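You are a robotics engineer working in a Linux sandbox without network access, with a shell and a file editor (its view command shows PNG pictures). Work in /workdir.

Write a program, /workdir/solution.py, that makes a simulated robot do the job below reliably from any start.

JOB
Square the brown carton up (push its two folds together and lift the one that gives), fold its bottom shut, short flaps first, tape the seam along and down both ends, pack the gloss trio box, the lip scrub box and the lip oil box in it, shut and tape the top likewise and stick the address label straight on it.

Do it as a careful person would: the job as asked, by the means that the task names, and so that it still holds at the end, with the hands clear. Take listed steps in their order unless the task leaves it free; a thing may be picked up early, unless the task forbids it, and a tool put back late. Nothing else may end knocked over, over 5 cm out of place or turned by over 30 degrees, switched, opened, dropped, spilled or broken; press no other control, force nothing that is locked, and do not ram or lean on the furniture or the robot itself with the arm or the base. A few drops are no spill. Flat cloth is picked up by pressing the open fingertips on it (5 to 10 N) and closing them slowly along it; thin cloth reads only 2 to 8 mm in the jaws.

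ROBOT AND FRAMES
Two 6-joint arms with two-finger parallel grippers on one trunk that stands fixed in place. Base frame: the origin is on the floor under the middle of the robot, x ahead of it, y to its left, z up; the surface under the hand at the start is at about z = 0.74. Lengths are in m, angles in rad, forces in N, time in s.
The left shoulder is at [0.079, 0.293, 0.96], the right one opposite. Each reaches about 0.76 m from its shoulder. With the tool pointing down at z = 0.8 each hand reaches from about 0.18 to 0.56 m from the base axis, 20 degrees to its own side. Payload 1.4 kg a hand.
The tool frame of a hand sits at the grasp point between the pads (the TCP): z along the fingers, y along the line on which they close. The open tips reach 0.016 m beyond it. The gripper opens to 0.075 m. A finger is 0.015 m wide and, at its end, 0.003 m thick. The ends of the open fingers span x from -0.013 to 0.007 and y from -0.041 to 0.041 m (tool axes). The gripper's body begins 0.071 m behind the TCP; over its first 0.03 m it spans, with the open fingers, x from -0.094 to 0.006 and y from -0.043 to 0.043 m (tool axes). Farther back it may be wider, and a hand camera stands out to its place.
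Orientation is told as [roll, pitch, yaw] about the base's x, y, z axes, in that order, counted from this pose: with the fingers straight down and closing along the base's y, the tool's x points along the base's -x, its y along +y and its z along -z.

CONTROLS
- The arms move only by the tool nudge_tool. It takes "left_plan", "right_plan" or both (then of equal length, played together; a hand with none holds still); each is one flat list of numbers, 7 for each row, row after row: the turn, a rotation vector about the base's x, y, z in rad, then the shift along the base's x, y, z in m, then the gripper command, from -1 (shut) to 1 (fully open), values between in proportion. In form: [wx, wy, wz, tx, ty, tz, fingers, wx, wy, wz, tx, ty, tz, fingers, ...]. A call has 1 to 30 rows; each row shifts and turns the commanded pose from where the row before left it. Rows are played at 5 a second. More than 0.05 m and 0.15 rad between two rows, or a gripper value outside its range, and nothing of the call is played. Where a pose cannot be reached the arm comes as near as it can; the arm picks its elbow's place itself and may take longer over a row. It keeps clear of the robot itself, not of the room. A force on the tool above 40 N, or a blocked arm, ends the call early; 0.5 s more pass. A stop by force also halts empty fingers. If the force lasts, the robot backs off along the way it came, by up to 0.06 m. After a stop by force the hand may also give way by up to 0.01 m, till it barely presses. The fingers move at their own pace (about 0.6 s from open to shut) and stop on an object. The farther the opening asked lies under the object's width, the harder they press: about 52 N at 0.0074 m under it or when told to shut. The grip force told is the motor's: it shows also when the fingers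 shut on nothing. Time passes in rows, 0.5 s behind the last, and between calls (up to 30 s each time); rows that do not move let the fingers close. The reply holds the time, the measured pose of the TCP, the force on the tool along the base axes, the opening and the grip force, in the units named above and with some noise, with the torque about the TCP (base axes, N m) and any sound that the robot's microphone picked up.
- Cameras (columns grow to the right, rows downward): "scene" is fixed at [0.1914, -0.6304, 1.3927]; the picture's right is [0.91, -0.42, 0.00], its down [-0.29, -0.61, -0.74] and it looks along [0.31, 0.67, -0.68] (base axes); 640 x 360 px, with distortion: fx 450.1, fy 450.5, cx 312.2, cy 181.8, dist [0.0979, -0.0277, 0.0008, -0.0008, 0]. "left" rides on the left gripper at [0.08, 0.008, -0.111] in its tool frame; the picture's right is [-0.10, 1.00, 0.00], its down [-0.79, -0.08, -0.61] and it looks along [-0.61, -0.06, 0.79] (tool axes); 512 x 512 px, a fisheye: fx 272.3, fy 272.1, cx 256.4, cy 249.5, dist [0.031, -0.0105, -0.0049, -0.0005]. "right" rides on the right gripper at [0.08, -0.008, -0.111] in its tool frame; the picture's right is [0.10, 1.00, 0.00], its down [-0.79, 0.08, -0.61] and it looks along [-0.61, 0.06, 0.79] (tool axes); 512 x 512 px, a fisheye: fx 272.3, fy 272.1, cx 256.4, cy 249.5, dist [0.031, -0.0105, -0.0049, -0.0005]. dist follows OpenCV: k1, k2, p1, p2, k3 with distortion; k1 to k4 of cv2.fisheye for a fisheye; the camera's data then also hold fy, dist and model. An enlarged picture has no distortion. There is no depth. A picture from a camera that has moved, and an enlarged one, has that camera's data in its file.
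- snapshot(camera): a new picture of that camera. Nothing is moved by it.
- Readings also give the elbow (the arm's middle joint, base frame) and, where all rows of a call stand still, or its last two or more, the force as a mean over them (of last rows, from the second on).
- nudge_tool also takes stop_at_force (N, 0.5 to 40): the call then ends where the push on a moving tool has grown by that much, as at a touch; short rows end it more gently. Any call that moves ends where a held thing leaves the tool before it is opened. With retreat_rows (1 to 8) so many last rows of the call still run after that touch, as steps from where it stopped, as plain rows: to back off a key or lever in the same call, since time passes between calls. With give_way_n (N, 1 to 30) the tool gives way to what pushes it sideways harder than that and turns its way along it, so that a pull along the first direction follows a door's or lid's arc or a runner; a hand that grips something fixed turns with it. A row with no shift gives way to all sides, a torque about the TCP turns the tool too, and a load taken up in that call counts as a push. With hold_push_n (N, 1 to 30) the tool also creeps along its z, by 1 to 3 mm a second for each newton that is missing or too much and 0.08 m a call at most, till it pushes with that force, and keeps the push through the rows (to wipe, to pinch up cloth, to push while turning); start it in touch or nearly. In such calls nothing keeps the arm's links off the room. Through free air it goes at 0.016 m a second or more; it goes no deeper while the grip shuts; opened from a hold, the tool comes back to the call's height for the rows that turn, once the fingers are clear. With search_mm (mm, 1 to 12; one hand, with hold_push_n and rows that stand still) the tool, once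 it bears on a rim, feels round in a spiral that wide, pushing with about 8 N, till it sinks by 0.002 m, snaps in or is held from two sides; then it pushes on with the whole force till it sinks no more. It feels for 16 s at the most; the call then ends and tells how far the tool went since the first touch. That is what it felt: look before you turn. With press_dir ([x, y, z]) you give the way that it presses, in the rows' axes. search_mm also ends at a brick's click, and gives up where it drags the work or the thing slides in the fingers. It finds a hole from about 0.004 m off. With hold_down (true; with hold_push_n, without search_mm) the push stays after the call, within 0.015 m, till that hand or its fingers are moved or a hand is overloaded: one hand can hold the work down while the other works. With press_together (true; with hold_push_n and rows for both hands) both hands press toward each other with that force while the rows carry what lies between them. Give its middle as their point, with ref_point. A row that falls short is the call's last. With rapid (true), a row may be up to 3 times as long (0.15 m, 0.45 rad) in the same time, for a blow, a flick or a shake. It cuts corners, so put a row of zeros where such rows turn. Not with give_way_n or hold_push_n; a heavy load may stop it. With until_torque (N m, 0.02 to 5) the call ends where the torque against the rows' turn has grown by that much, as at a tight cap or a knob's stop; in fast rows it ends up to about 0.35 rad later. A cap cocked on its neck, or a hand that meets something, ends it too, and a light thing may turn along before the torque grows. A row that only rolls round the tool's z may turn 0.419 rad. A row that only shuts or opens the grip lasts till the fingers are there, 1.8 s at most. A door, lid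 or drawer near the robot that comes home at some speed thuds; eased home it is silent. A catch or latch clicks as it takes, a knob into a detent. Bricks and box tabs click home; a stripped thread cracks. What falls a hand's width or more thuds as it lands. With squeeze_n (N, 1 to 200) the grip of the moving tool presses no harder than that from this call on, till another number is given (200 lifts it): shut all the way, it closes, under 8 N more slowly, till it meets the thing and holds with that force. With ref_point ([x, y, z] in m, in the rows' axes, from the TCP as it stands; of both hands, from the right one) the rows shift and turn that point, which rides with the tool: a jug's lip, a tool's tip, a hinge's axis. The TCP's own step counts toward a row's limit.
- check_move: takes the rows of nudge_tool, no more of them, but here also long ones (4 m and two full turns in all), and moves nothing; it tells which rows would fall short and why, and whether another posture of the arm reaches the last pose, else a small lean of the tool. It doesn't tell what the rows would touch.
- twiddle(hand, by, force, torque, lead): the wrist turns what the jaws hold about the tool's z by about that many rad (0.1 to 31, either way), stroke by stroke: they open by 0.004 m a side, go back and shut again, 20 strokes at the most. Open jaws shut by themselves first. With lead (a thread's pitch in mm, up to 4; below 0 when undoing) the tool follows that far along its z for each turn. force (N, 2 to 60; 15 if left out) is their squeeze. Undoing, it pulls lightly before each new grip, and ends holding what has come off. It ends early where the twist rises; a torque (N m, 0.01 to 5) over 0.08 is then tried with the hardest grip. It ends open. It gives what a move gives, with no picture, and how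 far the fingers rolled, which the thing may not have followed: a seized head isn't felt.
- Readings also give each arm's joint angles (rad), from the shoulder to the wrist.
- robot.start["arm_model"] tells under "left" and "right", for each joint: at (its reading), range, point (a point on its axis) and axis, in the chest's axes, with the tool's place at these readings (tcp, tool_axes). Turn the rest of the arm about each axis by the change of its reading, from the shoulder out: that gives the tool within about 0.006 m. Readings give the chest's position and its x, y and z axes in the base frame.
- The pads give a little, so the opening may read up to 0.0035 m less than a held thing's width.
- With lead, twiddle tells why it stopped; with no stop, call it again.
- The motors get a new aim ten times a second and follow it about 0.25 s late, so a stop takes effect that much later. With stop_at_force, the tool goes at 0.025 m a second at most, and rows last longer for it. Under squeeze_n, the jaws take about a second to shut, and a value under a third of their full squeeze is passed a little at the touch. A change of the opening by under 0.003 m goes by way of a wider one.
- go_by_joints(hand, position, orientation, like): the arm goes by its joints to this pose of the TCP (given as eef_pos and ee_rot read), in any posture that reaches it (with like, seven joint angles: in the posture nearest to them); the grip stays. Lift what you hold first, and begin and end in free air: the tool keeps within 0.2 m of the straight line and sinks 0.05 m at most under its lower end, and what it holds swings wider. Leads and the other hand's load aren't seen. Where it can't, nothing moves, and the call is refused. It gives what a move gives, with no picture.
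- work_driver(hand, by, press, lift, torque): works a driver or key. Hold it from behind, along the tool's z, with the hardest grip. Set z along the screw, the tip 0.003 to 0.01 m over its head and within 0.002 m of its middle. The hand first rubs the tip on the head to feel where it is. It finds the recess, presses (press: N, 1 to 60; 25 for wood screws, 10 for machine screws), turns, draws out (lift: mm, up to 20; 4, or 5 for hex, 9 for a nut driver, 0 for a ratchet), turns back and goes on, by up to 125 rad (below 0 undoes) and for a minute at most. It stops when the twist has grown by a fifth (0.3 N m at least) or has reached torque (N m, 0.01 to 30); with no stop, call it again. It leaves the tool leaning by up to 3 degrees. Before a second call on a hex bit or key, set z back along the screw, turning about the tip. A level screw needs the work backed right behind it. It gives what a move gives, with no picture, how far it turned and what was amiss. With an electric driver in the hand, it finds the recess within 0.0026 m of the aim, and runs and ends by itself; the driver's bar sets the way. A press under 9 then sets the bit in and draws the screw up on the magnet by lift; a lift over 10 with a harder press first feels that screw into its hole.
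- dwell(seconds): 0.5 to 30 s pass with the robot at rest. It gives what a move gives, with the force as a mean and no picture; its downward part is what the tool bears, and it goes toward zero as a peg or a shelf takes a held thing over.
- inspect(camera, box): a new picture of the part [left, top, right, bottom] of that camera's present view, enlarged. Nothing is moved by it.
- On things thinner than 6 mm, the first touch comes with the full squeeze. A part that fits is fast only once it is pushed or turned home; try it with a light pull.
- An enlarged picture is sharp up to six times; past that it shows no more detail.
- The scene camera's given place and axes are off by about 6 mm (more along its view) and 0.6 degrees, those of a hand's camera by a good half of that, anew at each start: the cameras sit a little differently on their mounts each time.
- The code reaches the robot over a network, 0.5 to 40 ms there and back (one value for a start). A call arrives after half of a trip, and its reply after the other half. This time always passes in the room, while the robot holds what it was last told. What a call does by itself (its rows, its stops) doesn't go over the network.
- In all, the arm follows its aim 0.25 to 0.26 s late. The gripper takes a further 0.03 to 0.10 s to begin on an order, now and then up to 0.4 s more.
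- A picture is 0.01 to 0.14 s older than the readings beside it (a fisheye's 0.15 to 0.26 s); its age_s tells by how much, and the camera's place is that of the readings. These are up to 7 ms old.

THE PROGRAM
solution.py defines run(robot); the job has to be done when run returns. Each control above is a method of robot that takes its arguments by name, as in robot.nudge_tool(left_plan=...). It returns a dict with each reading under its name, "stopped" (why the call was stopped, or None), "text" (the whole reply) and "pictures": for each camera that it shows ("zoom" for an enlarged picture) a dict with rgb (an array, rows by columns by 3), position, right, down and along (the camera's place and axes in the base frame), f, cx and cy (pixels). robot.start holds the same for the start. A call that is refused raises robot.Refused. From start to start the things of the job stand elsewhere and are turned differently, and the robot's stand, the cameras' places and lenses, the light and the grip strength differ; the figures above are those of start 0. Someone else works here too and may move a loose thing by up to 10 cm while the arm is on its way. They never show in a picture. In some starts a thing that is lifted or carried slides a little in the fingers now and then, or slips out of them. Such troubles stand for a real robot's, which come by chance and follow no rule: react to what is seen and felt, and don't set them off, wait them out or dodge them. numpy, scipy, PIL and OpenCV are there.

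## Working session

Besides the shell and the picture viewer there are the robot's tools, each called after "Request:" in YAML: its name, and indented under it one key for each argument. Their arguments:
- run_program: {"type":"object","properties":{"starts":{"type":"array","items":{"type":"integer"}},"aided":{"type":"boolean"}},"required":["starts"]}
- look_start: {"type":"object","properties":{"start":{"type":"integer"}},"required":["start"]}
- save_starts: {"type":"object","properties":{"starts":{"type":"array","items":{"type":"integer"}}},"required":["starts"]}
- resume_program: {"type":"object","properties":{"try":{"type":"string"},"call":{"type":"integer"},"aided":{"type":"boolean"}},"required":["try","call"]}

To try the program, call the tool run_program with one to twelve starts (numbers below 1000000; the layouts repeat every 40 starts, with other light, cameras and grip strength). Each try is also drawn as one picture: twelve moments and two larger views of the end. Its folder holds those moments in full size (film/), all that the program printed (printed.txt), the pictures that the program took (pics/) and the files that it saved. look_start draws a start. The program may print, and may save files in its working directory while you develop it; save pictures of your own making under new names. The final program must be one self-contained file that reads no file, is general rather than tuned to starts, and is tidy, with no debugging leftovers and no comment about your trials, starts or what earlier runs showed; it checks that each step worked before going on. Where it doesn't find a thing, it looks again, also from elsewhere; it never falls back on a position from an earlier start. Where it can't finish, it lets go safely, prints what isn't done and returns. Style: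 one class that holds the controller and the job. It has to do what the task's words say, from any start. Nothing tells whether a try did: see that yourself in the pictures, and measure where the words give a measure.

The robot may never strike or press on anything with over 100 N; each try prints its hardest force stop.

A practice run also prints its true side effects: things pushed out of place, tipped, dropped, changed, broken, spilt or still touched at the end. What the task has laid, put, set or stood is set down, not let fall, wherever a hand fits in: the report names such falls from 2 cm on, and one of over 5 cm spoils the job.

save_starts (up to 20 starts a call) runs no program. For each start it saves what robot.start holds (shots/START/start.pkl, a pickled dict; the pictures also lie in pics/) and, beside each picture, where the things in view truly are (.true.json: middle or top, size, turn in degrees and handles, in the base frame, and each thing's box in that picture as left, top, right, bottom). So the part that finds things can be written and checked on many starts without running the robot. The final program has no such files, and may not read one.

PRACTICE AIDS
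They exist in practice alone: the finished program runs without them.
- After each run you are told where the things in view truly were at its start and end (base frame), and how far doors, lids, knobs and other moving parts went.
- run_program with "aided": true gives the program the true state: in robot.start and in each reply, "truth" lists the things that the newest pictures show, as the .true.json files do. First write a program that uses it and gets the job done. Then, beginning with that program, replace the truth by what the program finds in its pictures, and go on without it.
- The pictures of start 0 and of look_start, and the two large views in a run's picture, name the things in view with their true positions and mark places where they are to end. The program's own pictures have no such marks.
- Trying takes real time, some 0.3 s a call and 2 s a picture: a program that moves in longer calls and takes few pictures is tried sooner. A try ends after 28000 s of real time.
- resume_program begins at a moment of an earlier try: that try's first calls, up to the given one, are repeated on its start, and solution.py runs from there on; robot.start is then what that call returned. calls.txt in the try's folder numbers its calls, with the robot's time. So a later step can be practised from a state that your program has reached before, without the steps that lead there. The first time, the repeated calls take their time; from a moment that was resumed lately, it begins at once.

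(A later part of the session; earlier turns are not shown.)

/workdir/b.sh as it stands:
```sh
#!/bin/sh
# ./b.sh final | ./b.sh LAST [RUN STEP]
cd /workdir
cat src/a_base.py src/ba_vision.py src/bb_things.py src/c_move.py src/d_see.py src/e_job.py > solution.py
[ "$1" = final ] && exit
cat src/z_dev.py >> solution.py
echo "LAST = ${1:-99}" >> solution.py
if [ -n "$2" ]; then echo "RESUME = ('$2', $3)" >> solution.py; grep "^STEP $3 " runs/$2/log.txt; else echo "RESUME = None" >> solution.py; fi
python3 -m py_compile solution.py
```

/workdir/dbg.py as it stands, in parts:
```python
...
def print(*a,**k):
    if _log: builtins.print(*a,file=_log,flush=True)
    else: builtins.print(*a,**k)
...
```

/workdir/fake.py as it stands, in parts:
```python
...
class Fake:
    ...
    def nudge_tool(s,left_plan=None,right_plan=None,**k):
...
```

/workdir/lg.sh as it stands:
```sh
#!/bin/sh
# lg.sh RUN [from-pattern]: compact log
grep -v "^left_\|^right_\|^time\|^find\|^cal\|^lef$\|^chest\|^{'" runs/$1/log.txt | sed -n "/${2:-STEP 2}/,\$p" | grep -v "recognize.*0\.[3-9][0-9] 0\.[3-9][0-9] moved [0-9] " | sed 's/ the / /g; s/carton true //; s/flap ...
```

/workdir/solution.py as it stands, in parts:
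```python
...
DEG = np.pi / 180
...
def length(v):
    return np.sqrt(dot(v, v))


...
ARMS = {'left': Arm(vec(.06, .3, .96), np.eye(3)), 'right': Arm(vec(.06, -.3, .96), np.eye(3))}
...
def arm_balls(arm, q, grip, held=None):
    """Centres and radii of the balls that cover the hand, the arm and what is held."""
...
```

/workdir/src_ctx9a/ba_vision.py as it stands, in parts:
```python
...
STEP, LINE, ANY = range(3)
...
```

```bash
cd /workdir && cat > mv.sh <<'E'
#!/bin/sh
# mv.sh RUN STEP PATTERN [from,to] : compact moves of one step
awk -v s="$2" '/^STEP/{on=($2==s)} on' runs/$1/moves.txt | grep -E "$3" | sed -E 's/[a-z_]+:([0-9]+)<[a-z_<>]+:[0-9]+/\1/; s/ [lr]w=[0-9]*//g; s/ w0//g; s/ t[0-9]+ / /' | sed -n "${4:-1,40}p" | cut -c1-${5:-200}
E
chmod +x mv.sh; ./mv.sh 053_start87 12 fold_pair 1,14; ./lg.sh 053_start87 "STEP 12" 260 | head -8; ./mv.sh 053_start91 12 fold_pair 1,12
```

```text
690 1587 r:358,-146,920 lag1,0,-1 F6,0,0 q7,0,131,21,59,48 rtf=79 ltf=80 fbf=90 bw=92 lbf=90 rbf=90
691 1588 l:487,61,841 lag0,0,-1 F1,1,2 q-15,51,73,40,134,1 bw=92 bbf=90 rtf=79 ltf=80 rbf=90 lbf=90
692 1592 r:370,-125,918 lag2,0,1 F-4,-2,0 q11,3,129,18,60,52 l:474,40,838 lag0,0,1 F8,-1,-1 q-18,50,77,35,134,-3 bw=92 bbf=90 rtf=79 ltf=80 rbf=90 lbf=90
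693 1597 r:372,-119,901 lag9,7,18 F-10,-8,1 q13,6,128,18,63,53 l:469,34,838 lag6,5,1 F10,5,-1 q-19,50,78,35,134,-4 bw=92 bbf=90 rtf=79 ltf=80 rbf=90 lbf=90
694 1597 r:374,-115,891 lag15,15,24 F-10,-8,1 q14,9,127,18,65,54 l:470,37,838 lag4,3,1 F8,5,-3 q-18,49,78,35,134,-4 bw=92 bbf=90 rtf=79 ltf=80 rbf=90 lbf=90
695 1597 r:375,-107,887 lag21,19,22 F-12,-11,3 q15,10,125,18,66,56 l:474,43,839 lag0,-3,1 F4,6,0 q-18,49,78,35,134,-3 bw=92 bbf=90 rtf=79 ltf=80 rbf=90 lbf=90
696 1597 r:378,-96,881 lag25,18,19 F-9,-12,5 q17,13,123,18,66,58 l:484,49,839 lag-10,-10,1 F4,6,-2 q-17,49,77,34,131,-3 bw=92 bbf=90 rtf=79 ltf=80 rbf=90 fbf=90 lbf=90
697 1597 r:383,-80,862 lag25,11,20 F-11,-11,8 q19,18,123,12,65,59 l:501,56,838 lag-29,-17,2 F2,7,-1 q-16,49,77,31,130,-3 bw=92 bbf=90 rtf=79 ltf=80 fbf=90 rbf=90 lbf=90
698 1597 r:392,-75,852 lag18,8,16 F-7,-10,8 q19,20,124,7,65,59 l:506,64,838 lag-34,-25,3 F-1,6,-1 q-16,49,76,32,128,-1 bw=92 bbf=90 rtf=79 ltf=80 fbf=90 rbf=90 lbf=90
700 1607 r:403,-126,973 lag-46,-21,-57 F4,1,0 q8,-2,129,7,55,51 l:480,64,837 lag8,-4,3 F-9,0,0 q-15,52,74,41,134,1 bw=92 bbf=90 rtf=79 ltf=79 rbf=90 lbf=90
701 1611 r:410,-113,924 lag-53,-36,-89 F-4,-3,12 q8,9,136,-17,49,52 l:481,64,915 lag6,-4,4 F-2,0,-3 q-15,47,63,56,135,1 ftf=6 rtf=79 bw=92 ltf=79 bbf=90 fbf=90 rbf=90
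702 739 l:487,61,919 lag1,-1,0 F1,0,-2 q-15,47,62,55,135,1 r:407,-115,916 lag-50,-33,-81 F-2,2,20 q8,9,137,-17,49,52 ftf=6 rtf=79 bw=92 ltf=80 bbf=90 fbf=90 rbf=90
731 1587 r:353,-148,913 lag1,1,7 F5,1,0 q7,0,132,20,59,48 rtf=79 ltf=79 fbf=90 bw=92 lbf=90 bbf=90
732 1588 l:477,62,829 lag6,-2,11 F-1,0,2 q-15,52,75,39,134,0 bw=92 bbf=90 rtf=79 ltf=79 lbf=90
S12 675 t1526
  #97 420,-47,793 u85,-53,0 skew -2 80,79,-1,-1/90,90,90,90 | guess off 0,7,7 0,0,0 | fit 0.59/1 err 3,4,7 0,0,0 -0 0,-1,0,-1 place_carton:1548
STOP settle:739<fold_pair:1591 time_s: 1589.8
TROUBLE a move was stopped (stopped in row 3 (right hand): arm was blocked (hand on something outside); commanded pose is now measured one) ['fold_long_flaps:1652', 'fold_pair:1591', 'settle:739', 'play:2057', 'play:767']
  #99 447,-48,793 u94,-35,0 skew -2 80,79,1,-1/90,90,90,90 | guess off -23,5,7 0,0,-12 | fit 0.52/6 err 1,0,7 0,0,0 -2 1,3,0,1 work:1921
  #101 419,-47,793 u85,-53,0 skew -2 79,79,2,-1/90,90,90,90 | guess off 1,7,7 0,0,0 | fit 0.54/1 err 0,3,7 0,0,0 -2 1,2,0,0 place_carton:1548
  #103 424,-48,792 u91,-42,0 skew -0 87,87,48,50/90,90,90,90 | guess off -5,4,7 0,0,-8 | fit 0.57/1 err 3,0,7 0,0,-1 -1 -4,-4,0,0 fold_long_flaps:1653
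S13 765 t1712
822 1587 r:356,-142,914 lag1,0,0 F4,-1,1 q10,-1,133,18,60,50 rtf=82 ltf=83 fbf=90 bw=92 lbf=90 rbf=90
823 1588 l:485,65,832 lag1,-1,2 F1,1,2 q-16,52,73,37,135,0 bw=92 bbf=90 rtf=82 ltf=83 rbf=90 lbf=90
824 1592 r:370,-121,914 lag1,0,-1 F-4,-2,1 q14,2,130,15,62,54 l:471,45,832 lag1,-2,2 F9,-1,-2 q-18,50,78,32,134,-4 bw=92 bbf=90 rtf=82 ltf=83 rbf=90 lbf=90
825 1597 r:373,-115,898 lag6,7,15 F-8,-7,2 q15,5,129,15,65,55 l:468,39,833 lag4,4,0 F11,5,-2 q-19,50,78,32,135,-4 ftf=4 bw=92 bbf=90 rtf=82 ltf=83 rbf=90 lbf=90
826 1597 r:376,-111,887 lag11,15,21 F-8,-8,2 q16,8,128,15,67,56 l:470,43,834 lag2,0,0 F-4,6,-4 q-19,50,77,33,133,-4 ftf=6 bw=92 bbf=90 rtf=82 ltf=83 rbf=90 lbf=90 fbf=90
827 1597 r:375,-101,879 lag19,17,24 F-8,-8,2 q18,11,126,15,68,58 l:479,48,834 lag-7,-5,0 F1,6,-2 q-18,50,77,32,133,-4 ftf=6 bw=92 bbf=90 rtf=82 ltf=83 rbf=90 fbf=90 lbf=90
828 1597 r:376,-90,863 lag28,19,27 F-8,-9,3 q20,15,125,14,68,59 l:487,54,834 lag-16,-11,0 F1,6,1 q-17,50,77,31,133,-3 ftf=4 bw=92 bbf=90 rtf=82 ltf=83 fbf=90 rbf=90 lbf=90
829 1597 r:385,-77,853 lag23,14,9 F-10,-15,17 q21,18,125,8,67,60 l:497,66,829 lag-26,-24,5 F6,6,2 q-16,50,77,30,130,-3 bw=92 bbf=90 rtf=82 ltf=83 fbf=90 rbf=90 lbf=90
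830 1597 r:393,-70,853 lag15,6,8 F-11,-15,14 q21,19,125,4,66,61 l:504,73,826 lag-33,-31,8 F5,8,2 q-16,50,77,29,129,-2 bw=92 bbf=90 rtf=82 ltf=83 fbf=90 rbf=90 lbf=90
832 1607 r:399,-118,954 lag-45,-25,-43 F4,2,-1 q11,-1,130,5,58,52 l:483,65,831 lag3,-1,2 F-8,0,1 q-16,52,74,38,135,0 bw=92 bbf=90 rtf=81 ltf=82 rbf=90 lbf=90
833 1611 r:406,-100,923 lag-51,-46,-95 F-6,-3,16 q11,9,138,-22,49,54 l:485,64,910 lag0,0,4 F2,-1,-2 q-15,48,64,52,135,0 ftf=11 rtf=81 bw=91 ltf=82 bbf=90 fbf=90 rbf=90
834 739 r:401,-103,915 lag-45,-43,-86 F-2,4,22 q11,9,139,-20,50,54 ftf=10 rtf=81 bw=91 ltf=82 bbf=90 fbf=90 rbf=90
```

```bash
cd /workdir && for n in 81 82 84 90 94; do echo "== $n"; grep -A22 "^STOP" runs/053_start$n/log.txt | grep -E "^STOP|reach|^\{" | cut -c1-330; done; ./mv.sh 053_start90 6 "roll_on|roller|lay_tape|tape:" 1,200 220 | grep roller | cut -c6-170
```

```text
== 81
STOP set_down:1288<put:1292 time_s: 807.5
{'right': ['-49,48,94,38,76,92', '-49,48,94,38,76,92']} {'left': '-5,-5,102,70,90,0', 'right': '-49,47,95,39,75,92'}
TROUBLE a move was stopped (out of reach) ['tape:1778', 'put:1292', 'set_down:1288', 'jaws:795', 'play:2057', 'play:767']
STOP tape:1772<logged:2083 time_s: 887.0
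{'right': ['-48,39,90,45,74,88', '-41,34,82,31,68,72', '-34,29,74,17,63,55', '-27,24,67,3,58,38', '-20,19,59,-11,53,21', '-13,16,61,-14,48,5', '-5,17,73,-7,45,-11', '4,17,86,0,41,-27', '8,17,92,3,40,-35']} {'left': '-5,-6,101,70,90,0', 'right': '-24,20,66,-2,56,30'}
== 82
STOP set_down:1279<put:1292 time_s: 236.9
{'left': ['11,25,114,42,90,0', '11,28,116,36,90,0']} {'left': '11,28,116,36,90,0', 'right': '-23,-6,102,69,91,1'}
STOP hold_beside_seam:1712<lay_tape:1746 time_s: 739.8
left hand out of reach, approached as far as the arm can: row 1 (row 1: the arm would meet the other arm; short by 0.017 m and 0.07 rad)
{'left': ['-48,11,107,22,82,-11', '-48,11,107,22,82,-11', '-49,5,109,27,81,-11', '-49,4,109,28,81,-12']} {'left': '-48,10,108,29,82,-10', 'right': '26,-6,110,2,70,-25'}
TROUBLE a move was stopped (out of reach) ['tape:1776', 'lay_tape:1746', 'hold_beside_seam:1712', 'move:792', 'play:2057', 'play:767']
STOP withdraw:1897<work:1921 time_s: 742.3
left hand out of reach, approached as far as the arm can: row 1 (row 1: the arm would meet the other arm; short by 0.025 m and 0.017 rad)
{'left': ['-48,9,107,31,82,-10', '-48,5,101,41,82,-11', '-48,5,99,43,82,-11']} {'left': '-48,10,108,29,82,-10', 'right': '26,-6,110,2,70,-25'}
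STOP withdraw:1895<work:1921 time_s: 743.8
{'right': ['26,-6,110,2,70,-25', '26,-6,110,2,70,-25']} {'left': '-48,10,108,25,82,-10', 'right': '26,-7,109,2,69,-24'}
STOP tape:1772<logged:2083 time_s: 831.5
{'right': ['-51,32,95,44,76,89', '-44,10,101,33,78,64', '-37,-13,107,23,79,39', '-21,-4,103,15,69,15', '-5,5,100,7,58,-8', '9,14,96,0,48,-30']} {'left': '-6,-6,103,68,89,-1', 'right': '-32,-10,104,17,75,33'}
== 84
STOP lay_tape:1762<tape:1776 time_s: 1881.1
{'right': ['73,14,136,-48,119,-36', '75,9,131,-37,121,-34', '73,0,123,-21,118,-30', '72,-1,121,-17,117,-29']} {'left': '-21,69,36,53,129,-16', 'right': '75,7,130,-36,121,-33'}
TROUBLE a move was stopped (out of reach) ['tape:1776', 'lay_tape:1762', 'move:792', 'play:2057', 'play:767']
STOP withdraw:1895<work:1921 time_s: 1886.1
{'right': ['75,7,130,-35,121,-33', '75,7,130,-35,121,-33']} {'left': '-19,69,22,69,130,-13', 'right': '75,7,129,-36,121,-33'}
== 90
STOP lay_tape:1762<tape:1776 time_s: 750.9
{'right': ['84,-2,130,-24,129,-34', '87,-4,121,-13,131,-31', '84,-7,110,2,128,-27']} {'left': '-27,37,74,35,120,2', 'right': '85,-5,115,-7,129,-29'}
TROUBLE a move was stopped (out of reach) ['tape:1776', 'lay_tape:1762', 'move:792', 'play:2057', 'play:767']
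== 94
STOP lay_tape:1762<tape:1776 time_s: 1158.5
{'right': ['72,-2,128,-24,107,-34', '78,-2,122,-17,113,-35', '75,-5,109,-2,109,-32']} {'left': '-19,43,62,53,117,-22', 'right': '77,-3,118,-13,112,-35'}
TROUBLE a move was stopped (out of reach) ['tape:1776', 'lay_tape:1762', 'move:792', 'play:2057', 'play:767']
STOP withdraw:1895<work:1921 time_s: 1163.4
{'right': ['77,-3,118,-13,111,-35', '77,-3,118,-13,111,-35']} {'left': '-18,43,48,67,118,-21', 'right': '76,-3,116,-13,111,-34'}
STOP put:1291<withdraw:1901 time_s: 1171.8
{'right': ['72,-3,113,-12,110,-30', '52,-2,101,-7,103,-11', '33,-2,89,-3,97,8', '14,-1,77,2,90,27', '-5,0,65,7,84,46', '-15,8,71,16,83,56', '-24,16,77,25,81,66', '-34,24,82,33,80,76', '-44,33,88,42,78,85', '-51,39,92,48,77,92']} {'left': '-6,-7,104,68,90,0', 'right': '7,21,20,27,103,39'}
roller aim -165,-45,72 at -163,-56 side 2 | true gun c -170,1,144 handle -127,2,229 carton -5,-4,0 0,0,0
roller aim -150,-45,72 at -152,-46 side -1 | true gun c -156,1,154 handle -111,2,238 carton -5,-4,0 0,0,1
roller aim -138,-45,72 at -137,-46 side 0 | true gun c -143,1,154 handle -99,1,239 carton -5,-4,0 0,0,0
roller aim -126,-45,72 at -122,-47 side 1 | true gun c -134,0,154 handle -90,1,238 carton -5,-5,0 0,0,1
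roller aim -122,-35,72 at -123,-26 side -6 | true gun c -129,3,176 handle -83,1,260 carton -5,-5,0 0,0,1
roller aim -122,-25,72 at -124,-22 side -4 | true gun c -129,4,180 handle -82,2,263 carton -5,-5,0 0,0,1
roller aim -122,-15,72 at -124,-12 side -3 | true gun c -129,4,190 handle -82,2,273 carton -5,-5,0 0,0,1
roller aim -122,-5,72 at -124,-4 side -2 | true gun c -129,3,197 handle -83,2,281 carton -5,-5,0 0,0,1
roller aim -122,10,72 at -124,13 side -2 | true gun c -127,4,214 handle -82,3,298 carton -5,-5,0 0,0,1
roller aim -118,20,72 at -116,13 side 3 | true gun c -122,1,214 handle -78,1,298 carton -5,-5,0 0,0,1
roller aim -108,18,72 at -113,19 side 1 | true gun c -117,2,220 handle -71,2,304 carton -5,-5,0 0,0,0
roller aim -105,12,72 at -110,12 side 6 | true gun c -114,-2,215 handle -69,0,299 carton -5,-5,0 0,0,0
roller aim -97,12,74 at -87,10 side 0 | true gun c -101,4,215 handle -59,3,301 carton -5,-6,0 0,0,1
roller aim -82,12,75 at -70,11 side -1 | true gun c -87,6,215 handle -48,4,301 carton -5,-6,0 0,0,1
roller aim -62,12,76 at -57,11 side 2 | true gun c -75,3,215 handle -35,1,302 carton -5,-6,0 0,0,1
roller aim -40,12,78 at -41,11 side 2 | true gun c -62,2,214 handle -24,2,302 carton -5,-6,0 0,0,1
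roller aim -17,12,78 at -16,11 side 0 | true gun c -38,4,214 handle -3,3,302 carton -5,-6,0 0,0,1
roller aim 8,12,71 at 7,12 side -3 | true gun c 4,7,216 handle 52,6,298 carton -5,-6,0 0,0,1
roller aim 33,12,62 at 31,12 side 1 | true gun c 52,4,213 handle 111,2,287 carton -5,-6,0 0,0,1
roller aim 53,12,54 at 54,12 side 4 | true gun c 93,3,208 handle 163,2,274 carton -5,-6,0 0,0,1
roller aim 73,12,47 at 72,11 side 2 | true gun c 130,6,203 handle 207,5,258 carton -5,-6,0 0,0,1
roller aim 93,12,42 at 92,12 side 1 | true gun c 161,5,196 handle 243,5,244 carton -5,-6,0 0,0,1
roller aim 98,12,40 at 98,12 side 2 | true gun c 173,5,193 handle 256,4,238 carton -4,-5,0 0,0,0
roller aim 104,12,40 at 101,12 side 2 | true gun c 175,4,193 handle 258,5,238 carton -4,-5,0 0,0,0
roller aim 110,12,40 at 111,12 side -1 | true gun c 183,7,193 handle 267,6,239 carton -4,-5,0 0,0,0
roller aim 116,12,40 at 115,12 side 0 | true gun c 188,6,194 handle 272,5,240 carton -4,-5,0 0,0,0
roller aim 122,12,40 at 132,-11 side 4 | true gun c 200,7,173 handle 281,8,223 carton -4,-5,0 0,0,0
roller aim 132,-12,40 at 125,-16 side 9 | true gun c 203,3,165 handle 285,4,211 carton -4,-5,0 0,0,0
roller aim 125,-24,40 at 123,-22 side 0 | true gun c 204,6,159 handle 287,5,205 carton -4,-5,0 0,0,0
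roller aim 123,-36,40 at 123,-32 side -1 | true gun c 202,7,149 handle 285,4,196 carton -4,-5,0 0,0,0
roller aim 123,-48,40 at 124,-46 side -1 | true gun c 202,7,135 handle 285,4,182 carton -4,-5,0 0,0,0
roller aim 124,-48,48 at 123,-52 side -3 | true gun c 184,10,138 handle 260,8,195 carton -4,-5,0 0,0,0
```

```bash
cd /workdir && for n in 81 82 84 90 94; do echo "== $n"; grep -A30 "^STOP" runs/053_start$n/log.txt | grep -v -E "^\{|^  #|^(left|right)_|^chest|TROUBLE|^$" | cut -c1-260 | head -12; done; sed -n 1,3p runs/053_start90/calls.txt | cut -c1-300; grep -n "reach" runs/053_start90/calls.txt | cut -c1-400
```

```text
== 81
STOP set_down:1288<put:1292 time_s: 807.5
STOP tape:1772<logged:2083 time_s: 887.0
STEP 7 turn the carton over call 503 t1085 real 1403
STEP 8 pack the gloss trio box call 528 t1175 real 1515
== 82
STOP set_down:1279<put:1292 time_s: 236.9
lef
STEP 2 square the carton up call 145 t298 real 581
STEP 3 stand the carton bottom up call 198 t406 real 687
--
STOP hold_beside_seam:1712<lay_tape:1746 time_s: 739.8
left hand out of reach, approached as far as the arm can: row 1 (row 1: the arm would meet the other arm; short by 0.017 m and 0.07 rad)
STOP withdraw:1897<work:1921 time_s: 742.3
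left hand out of reach, approached as far as the arm can: row 1 (row 1: the arm would meet the other arm; short by 0.025 m and 0.017 rad)
STOP withdraw:1895<work:1921 time_s: 743.8
STOP tape:1772<logged:2083 time_s: 831.5
right jo
== 84
STOP lay_tape:1762<tape:1776 time_s: 1881.1
STOP withdraw:1895<work:1921 time_s: 1886.1
END call 866 t1910 real 2212
== 90
STOP lay_tape:1762<tape:1776 time_s: 750.9
END call 361 t780 real 1034
== 94
STOP lay_tape:1762<tape:1776 time_s: 1158.5
STOP withdraw:1895<work:1921 time_s: 1163.4
STOP put:1291<withdraw:1901 time_s: 1171.8
END call 490 t1184 real 1706
1 4.0 s nudge_tool
2 6.1 s nudge_tool
3 7.2 s dwell
```

View /workdir/runs/053_start90/film.png

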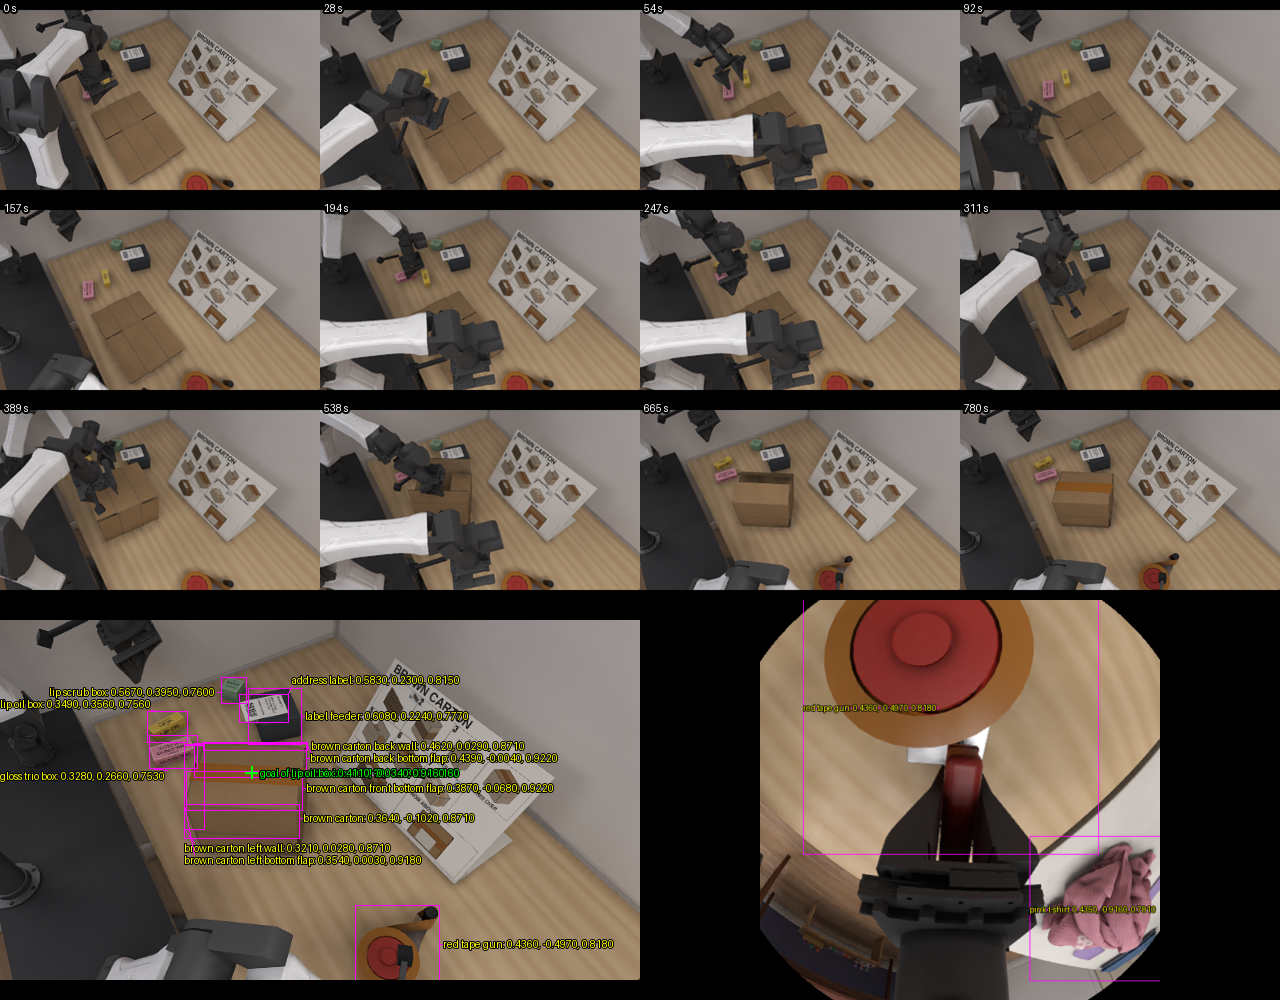

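```bash
cd /workdir; tail -12 runs/053_start90/moves.txt | sed -E 's/ [a-z]+=-?[0-9]+//g' | cut -c1-200; echo; grep -n -B3 -A12 "set_down:1288" runs/053_start81/moves.txt | sed -E 's/ [a-z]+=-?[0-9]+//g' | grep -E " t(79|8[0-2])" | cut -c1-160; ./mv.sh 053_start81 6 "." 1,300 | grep -E "^3[6-9][0-9] " | sed -E 's/ [a-z]+=-?[0-9]+//g' | cut -c1-150 | sed -n 1,40p
```

```text
     roller aim 124,-48,48 at 123,-52 side -3 | true gun c 184,10,138 handle 260,8,195 carton -4,-5,0 0,0,0
350 t753 withdraw:1895<work:1921 l:471,-12,937 lag0,6,-7 F2,-1,2 w12 q-27,37,74,33,122,2
351 t755 withdraw:1897<work:1921 l:465,12,990 lag1,2,2 F-1,0,-3 w12 q-25,34,66,47,122,4
352 t757 withdraw:1895<work:1921 r:229,106,1120 lag-1,-1,-13 F0,0,-6 w22 q85,-6,114,-6,129,-29
353 t760 rest:954<withdraw:1902 l:317,278,1012 lag2,0,-2 F3,0,2 w75 q-5,-5,101,69,90,0
355 t771 put:1291<withdraw:1901 r:403,-548,864 lag-2,6,-40 F3,-2,-5 w22 q-46,36,86,61,79,95
356 t773 set_down:1279<put:1292 r:410,-554,817 lag-10,13,-33 F1,0,-1 w22 q-47,38,96,43,77,93
357 t774 withdraw:1895<work:1923 l:317,278,1012 lag0,1,0 F-2,0,-1 w75 q-5,-5,101,69,90,0
358 t776 withdraw:1895<work:1923 r:416,-564,856 lag-5,10,-39 F-1,1,-5 w22 q-46,37,86,56,79,95
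359 t777 rest:954<withdraw:1902 l:319,276,1011 lag0,1,-1 F-2,0,1 w75 q-6,-5,101,69,90,-1
360 t778 put:1291<withdraw:1901 r:403,-553,862 lag-2,11,-38 F4,-5,-6 w22 q-47,36,86,60,79,94
361 t780 set_down:1279<put:1292 r:408,-553,817 lag-8,12,-33 F1,0,-2 w22 q-47,37,96,43,77,93

360 1726 r:201,75,1050 lag-4,6,5 F-3,2,-1 w22 q87,-11,137,-23,127,-42 l:466,-4,931 lag6,-2,8 F5,-3,8 q-27,42,64,51,115,-27 heard: rip
361 1726 r:203,76,1041 lag-1,3,2 F-6,2,-1 w22 q87,-10,139,-28,127,-45 l:467,-4,931 lag6,-2,8 F5,-2,7 q-27,42,64,50,115,-27 heard: rip
362 1726 r:206,75,1035 lag1,0,-4 F-7,2,0 w22 q86,-10,141,-31,125,-45 l:467,-4,931 lag6,-2,8 F5,-3,8 q-27,42,64,50,115,-27
363 1726 r:209,75,1019 lag0,0,0 F-7,2,0 w22 q85,-8,143,-35,124,-44 l:467,-4,931 lag6,-2,8 F4,-2,8 q-27,42,64,50,115,-27
364 1726 r:228,66,1029 lag1,-2,5 F-5,2,-7 w22 q79,-13,142,-28,117,-38 l:467,-4,931 lag6,-2,8 F6,-3,8 q-27,42,64,50,115,-27 heard: snap
365 1762 r:215,73,1146 lag0,-2,1 F0,0,-9 w22 q81,-18,116,4,117,-29
366 1763 l:471,-7,979 lag1,1,0 F-8,4,-4 q-27,43,53,60,115,-28
367 954 l:320,278,1010 lag-1,0,0 F4,-1,3 w75 q-5,-5,102,70,90,0
369 1291 r:398,-562,823 lag-3,3,-3 F-4,5,-3 w22 q-49,41,91,48,75,92
370 1279 r:395,-558,782 lag1,-1,-2 F-1,-1,-2 w22 q-49,45,94,42,76,92
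371 1284 r:395,-556,763 lag1,-3,-2 F0,-1,8 w22 q-49,47,95,39,75,92
372 1287 r:394,-557,762 lag1,-3,-2 F-1,1,6 w22 q-49,47,95,39,76,92
374 1895 l:319,278,1009 lag0,1,0 F-1,0,-1 w75 q-5,-5,102,70,90,0
375 1895 r:395,-556,764 lag0,0,0 F0,0,0 w64 q-49,47,95,39,75,92
376 1897 r:379,-555,809 lag10,-6,24 F0,1,-3 w64 q-51,40,96,46,75,90
377 954 l:319,276,1009 lag0,1,1 F-1,0,-3 w75 q-5,-5,102,70,90,0
378 954 r:287,-405,986 lag8,-5,24 F3,-3,2 w74 q-25,-8,110,64,90,0
379 1188 l:278,-62,1017 lag2,1,-1 F0,7,-1 w75 q-79,29,76,72,47,74
382 1188 r:369,-152,1008 lag6,-2,19 F-4,-2,-1 w74 q21,1,98,59,69,-57
385 1206 l:283,27,1020 lag-2,0,0 F1,-5,3 w75 q-59,-8,111,38,77,17
389 1206 r:484,-174,934 lag5,-2,19 F0,1,1 w74 q-5,44,81,69,33,93
392 954 l:317,279,1012 lag2,-1,-2 F-4,0,-4 w75 q-5,-6,102,70,90,0
393 1140 r:377,-458,978 lag4,-2,11 F4,-1,2 w74 q-28,18,83,69,95,26
396 1243 r:391,-554,824 lag6,-2,11 F0,0,2 w60 q-49,40,93,49,75,92
399 1252 r:392,-555,796 lag3,-3,9 F0,0,2 w60 q-49,43,94,44,75,93
```

```bash
cd /workdir && cat src/a_base.py > solution.py && cat >> solution.py <<'E'

def run(robot):
    def say(r):
        print(' | '.join(l for l in r['text'].splitlines() if not re.match(r'(left|right)_(ee_rot|force|moment|grasp|elbow)|chest|time', l))[:900], '| stopped:', r['stopped']); print()
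    for g in (.37,):
        say(robot.nudge_tool(right_plan=[0,0,0,0,0,0,g]*5))
    say(robot.nudge_tool(right_plan=[0,0,0,0,0,.03,.37]*4))
    say(robot.nudge_tool(left_plan=[0,0,0,.04,0,0,1]*3+[0,0,0,0,0,0,1]*3))
    r=robot.nudge_tool(left_plan=[0,0,0,.04,0,0,1]*8+[0,0,0,-.04,0,0,1]*8+[0,0,0,0,0,0,1]*3); say(r)
    say(robot.nudge_tool(left_plan=[0,0,0,0,0,0,1]*3))
    say(robot.nudge_tool(left_plan=[0,0,0,-.04,0,0,1]*3+[0,0,0,0,0,0,1]*3))
E
```

```text
(no output)
```

Request:
resume_program:
  try: "053_start81"
  call: 372

```text
start 81: the program ran to its end; ended at 813 s after 6 calls; force stops 0; side effects: none; picture: runs/054_start81/film.png
truly, at the start (base frame, m): brown carton middle [0.484, -0.186, 0.742], turned -53.0 degrees; gloss trio box middle [0.476, 0.091, 0.753], turned -19.0 degrees; brown carton inside top [0.448, -0.213, 0.823], turned -53.0 degrees; lip scrub box middle [0.491, 0.247, 0.76], turned -56.0 degrees; lip oil box middle [0.536, 0.359, 0.756], turned -99.0 degrees; address label middle [0.639, 0.096, 0.815], turned -99.0 degrees; brown carton left bottom flap middle [0.396, -0.216, 0.748], turned to 0.0 degrees (shut 90.0, open 0.0); brown carton front bottom flap middle [0.411, -0.242, 0.742], turned to 0.0 degrees (shut 90.0, open 0.0); brown carton left wall middle [0.465, -0.162, 0.748], turned to 2.0 degrees (shut 90.0, open 0.0); brown carton left top flap middle [0.535, -0.109, 0.748], turned to 0.0 degrees (shut 90.0, open 0.0); brown carton front top flap middle [0.556, -0.131, 0.742], turned to 0.0 degrees (shut 90.0, open 0.0); brown carton back bottom flap middle [0.508, -0.369, 0.751], turned to 0.0 degrees (shut 90.0, open 0.0); label feeder middle [0.664, 0.092, 0.777], turned -99.0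 degrees; brown carton back wall middle [0.581, -0.313, 0.751], turned to 178.0 degrees (shut 90.0, open 0.0); brown carton back top flap middle [0.653, -0.258, 0.751], turned to 0.0 degrees (shut 90.0, open 0.0)
truly, at the end (base frame, m): brown carton middle [0.494, -0.118, 0.742], turned -103.0 degrees; gloss trio box middle [0.349, 0.266, 0.753], turned -7.0 degrees; brown carton inside top [0.451, -0.108, 0.823], turned -103.0 degrees; lip scrub box middle [0.491, 0.247, 0.76], turned -56.0 degrees; lip oil box middle [0.536, 0.359, 0.756], turned -99.0 degrees; address label middle [0.639, 0.096, 0.815], turned -99.0 degrees; red tape gun middle [0.425, -0.51, 0.769], turned 39.0 degrees; brown carton right wall middle [0.451, -0.303, 0.745], turned to 2.0 degrees (shut 90.0, open 0.0); brown carton right bottom flap middle [0.366, -0.283, 0.745], turned to 0.3 degrees (shut 90.0, open 0.0); brown carton right top flap middle [0.536, -0.323, 0.745], turned to 0.3 degrees (shut 90.0, open 0.0); brown carton back wall middle [0.458, -0.274, 0.751], turned to 178.0 degrees (shut 90.0, open 0.0); brown carton back bottom flap middle [0.369, -0.253, 0.751], turned to 0.0 degrees (shut 90.0, open 0.0); brown carton back top flap middle [0.547, -0.295, 0.751], turned to 0.1 degrees (shut 90.0, open 0.0); label feeder middle [0.664, 0.092, 0.777], turned -99.0 degrees; brown carton left bottom flap middle [0.416, -0.069, 0.749], turned to -1.1 degrees (shut 90.0, open 0.0); pink t-shirt middle [0.534, -0.966, 0.781]
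truly, parts that move: brown carton left bottom flap turns from 90 (shut) to 0 (open) degrees: 0 at the start, -2.1 to 0.4 on the way, -1.1 at the end; brown carton front bottom flap turns from 90 (shut) to 0 (open) degrees: 0 at the start, -0.1 to 2.6 on the way, 1.1 at the end; brown carton left wall turns from 90 (shut) to 0 (open) degrees: 2 at the start, 2 to 2 on the way, 2 at the end; brown carton left top flap turns from 90 (shut) to 0 (open) degrees: 0 at the start, 0 to 0.1 on the way, 0.1 at the end; brown carton front top flap turns from 90 (shut) to 0 (open) degrees: 0 at the start, 0 to 0.1 on the way, 0.1 at the end; brown carton back bottom flap turns from 90 (shut) to 0 (open) degrees: 0 at the start, 0 to 0 on the way, 0 at the end; brown carton back wall turns from 90 (shut) to 0 (open) degrees: 178 at the start, 178 to 178 on the way, 178 at the end; brown carton back top flap turns from 90 (shut) to 0 (open) degrees: 0 at the start, 0 to 0.1 on the way, 0.1 at the end
right_grip_width: 0.0524 | right_joint angles: [-0.857, 0.822, 0.0, 1.656, 0.653, 1.292, 1.571] | right hand out of reach, approached as far as the arm can: row 1 (row 1: the arm can't take that pose from this posture; short by 0.0 m and 0.052 rad) | right joints allow a turn about the tool's z of: [0.349, -3.665] | stopped: None

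left_eef_pos: [0.3234, 0.2818, 1.0183] | left_grip_width: 0.0751 | left_joint angles: [0.087, -0.113, 0.0, 1.77, 1.203, 1.588, -0.038] | right_eef_pos: [0.3938, -0.5524, 0.8483] | right_grip_width: 0.0524 | right_joint angles: [-0.86, 0.639, 0.0, 1.59, 0.909, 1.292, 1.571] | right joints allow a turn about the tool's z of: [0.349, -3.665] | stopped: None

left_eef_pos: [0.4341, 0.28, 1.0241] | left_mean force: [-5.13, -0.19, -3.6] | left_grip_width: 0.0751 | left_joint angles: [0.068, 0.311, 0.0, 1.279, 1.257, 1.587, -0.058] | right_eef_pos: [0.3911, -0.55, 0.8487] | right_mean force: [0.84, -0.47, -1.93] | right_grip_width: 0.0524 | right_joint angles: [-0.86, 0.637, 0.0, 1.59, 0.927, 1.292, 1.571] | left joints allow a turn about the tool's z of: [2.094, -2.094] | stopped: None

left_eef_pos: [0.5199, 0.2794, 1.0252] | left_grip_width: 0.0751 | left_joint angles: [0.058, 0.771, 0.0, 0.555, 1.499, 1.587, -0.068] | left hand out of reach, approached as far as the arm can: row 3 (row 3: joint 4 at its end (1 is at the shoulder); short by 0.041 m and 0.0 rad) | right_eef_pos: [0.391, -0.5502, 0.8489] | right_grip_width: 0.0524 | right_joint angles: [-0.86, 0.637, 0.0, 1.588, 0.927, 1.292, 1.571] | left joints allow a turn about the tool's z of: [1.92, -2.094] | stopped: None

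left_eef_pos: [0.5211, 0.2793, 1.0275] | left_mean force: [-7.3, -0.13, -4.42] | left_grip_width: 0.0751 | left_joint angles: [0.058, 0.771, 0.0, 0.545, 1.499, 1.587, -0.068] | right_eef_pos: [0.391, -0.5503, 0.849] | right_mean force: [0.9, -0.45, -2.17] | right_grip_width: 0.0524 | right_joint angles: [-0.862, 0.637, 0.0, 1.588, 0.927, 1.292, 1.571] | left joints allow a turn about the tool's z of: [1.92, -2.094] | stopped: None

left_eef_pos: [0.3936, 0.2838, 1.0188] | left_mean force: [4.02, 0.5, 2.56] | left_grip_width: 0.0751 | left_joint angles: [0.065, 0.178, 0.0, 1.464, 1.243, 1.587, -0.065] | right_eef_pos: [0.391, -0.5505, 0.8492] | right_mean force: [1.29, -0.05, -1.98] | right_grip_width: 0.0524 | right_joint angles: [-0.862, 0.637, 0.0, 1.588, 0.927, 1.292, 1.571] | left joints allow a turn about the tool's z of: [2.094, -2.094] | stopped: None
```

```bash
cd /workdir && ./b.sh 99 && cat > t60.py <<'E'
import re,glob,numpy as np
from solution import *
def gap(ql,qr,gl=.3,gr=-.4):
    a=arm_balls(ARMS['left'],np.array(ql)*DEG,gl); b=arm_balls(ARMS['right'],np.array(qr)*DEG,gr)
    d=length(a[0][:,None]-b[0][None])-a[1][:,None]-b[1]; i,j=np.unravel_index(d.argmin(),d.shape); return round(d.min()*1e3),i,j
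print('82',gap([-48,11,107,22,82,-11],[26,-6,110,2,70,-25]), gap([-48,9,107,31,82,-10],[26,-6,110,2,70,-25]))
print('90',gap([-27,37,74,35,120,2],[85,-5,115,-7,129,-29]),'84',gap([-21,69,36,53,129,-16],[75,7,130,-36,121,-33]),'94',gap([-19,43,62,53,117,-22],[77,-3,118,-13,112,-35]))
for d in sorted(glob.glob('runs/053_start*')):
    q={};out=[]
    for l in open(d+'/moves.txt'):
        for h,x in re.findall(r'([lr]):\S+ lag\S+ F\S+ w\d+ q(\S+)',l): q[h]=list(map(float,x.split(',')))
        if 'hold_beside_seam:1712' in l or 'lay_tape:1762' in l: out.append((l.split()[2][:4],gap(q['l'],q['r'])))
    print(d[-2:],*[f'{a}{b[0]}({b[1]},{b[2]})' for a,b in out])
E
python3 t60.py
```

```text
82 (38, np.int64(28), np.int64(19)) (48, np.int64(28), np.int64(19))
90 (51, np.int64(29), np.int64(7)) 84 (44, np.int64(38), np.int64(7)) 94 (58, np.int64(37), np.int64(0))
80
81 hold49(28,19) lay_75(38,0) hold49(28,19) lay_95(29,0) hold48(28,19) lay_72(29,7) hold49(28,19) lay_79(29,7) hold49(28,19) lay_75(38,0)
82
84 hold35(28,19) lay_48(30,7) hold35(28,19) lay_48(30,7) hold39(28,19) lay_56(29,0) hold32(28,16)
85
87 hold49(28,19) lay_49(30,7) hold52(28,19) lay_50(30,0) hold52(28,19) lay_54(30,7) hold49(28,19) lay_81(38,7) hold46(28,19) lay_89(38,7)
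88 hold51(28,19) lay_66(30,7) hold55(28,19) lay_83(31,7) hold56(28,19) lay_79(31,7) hold50(28,19) lay_74(29,7)
90 hold42(28,19)
91 hold44(28,19) lay_58(30,7) hold40(28,19) lay_66(30,7) hold38(28,19) hold45(28,19) lay_102(31,7) hold36(28,16) lay_63(37,0) hold42(28,19) lay_63(37,0) hold41(28,19) lay_67(37,0)
92
94 hold57(28,19)
97
```

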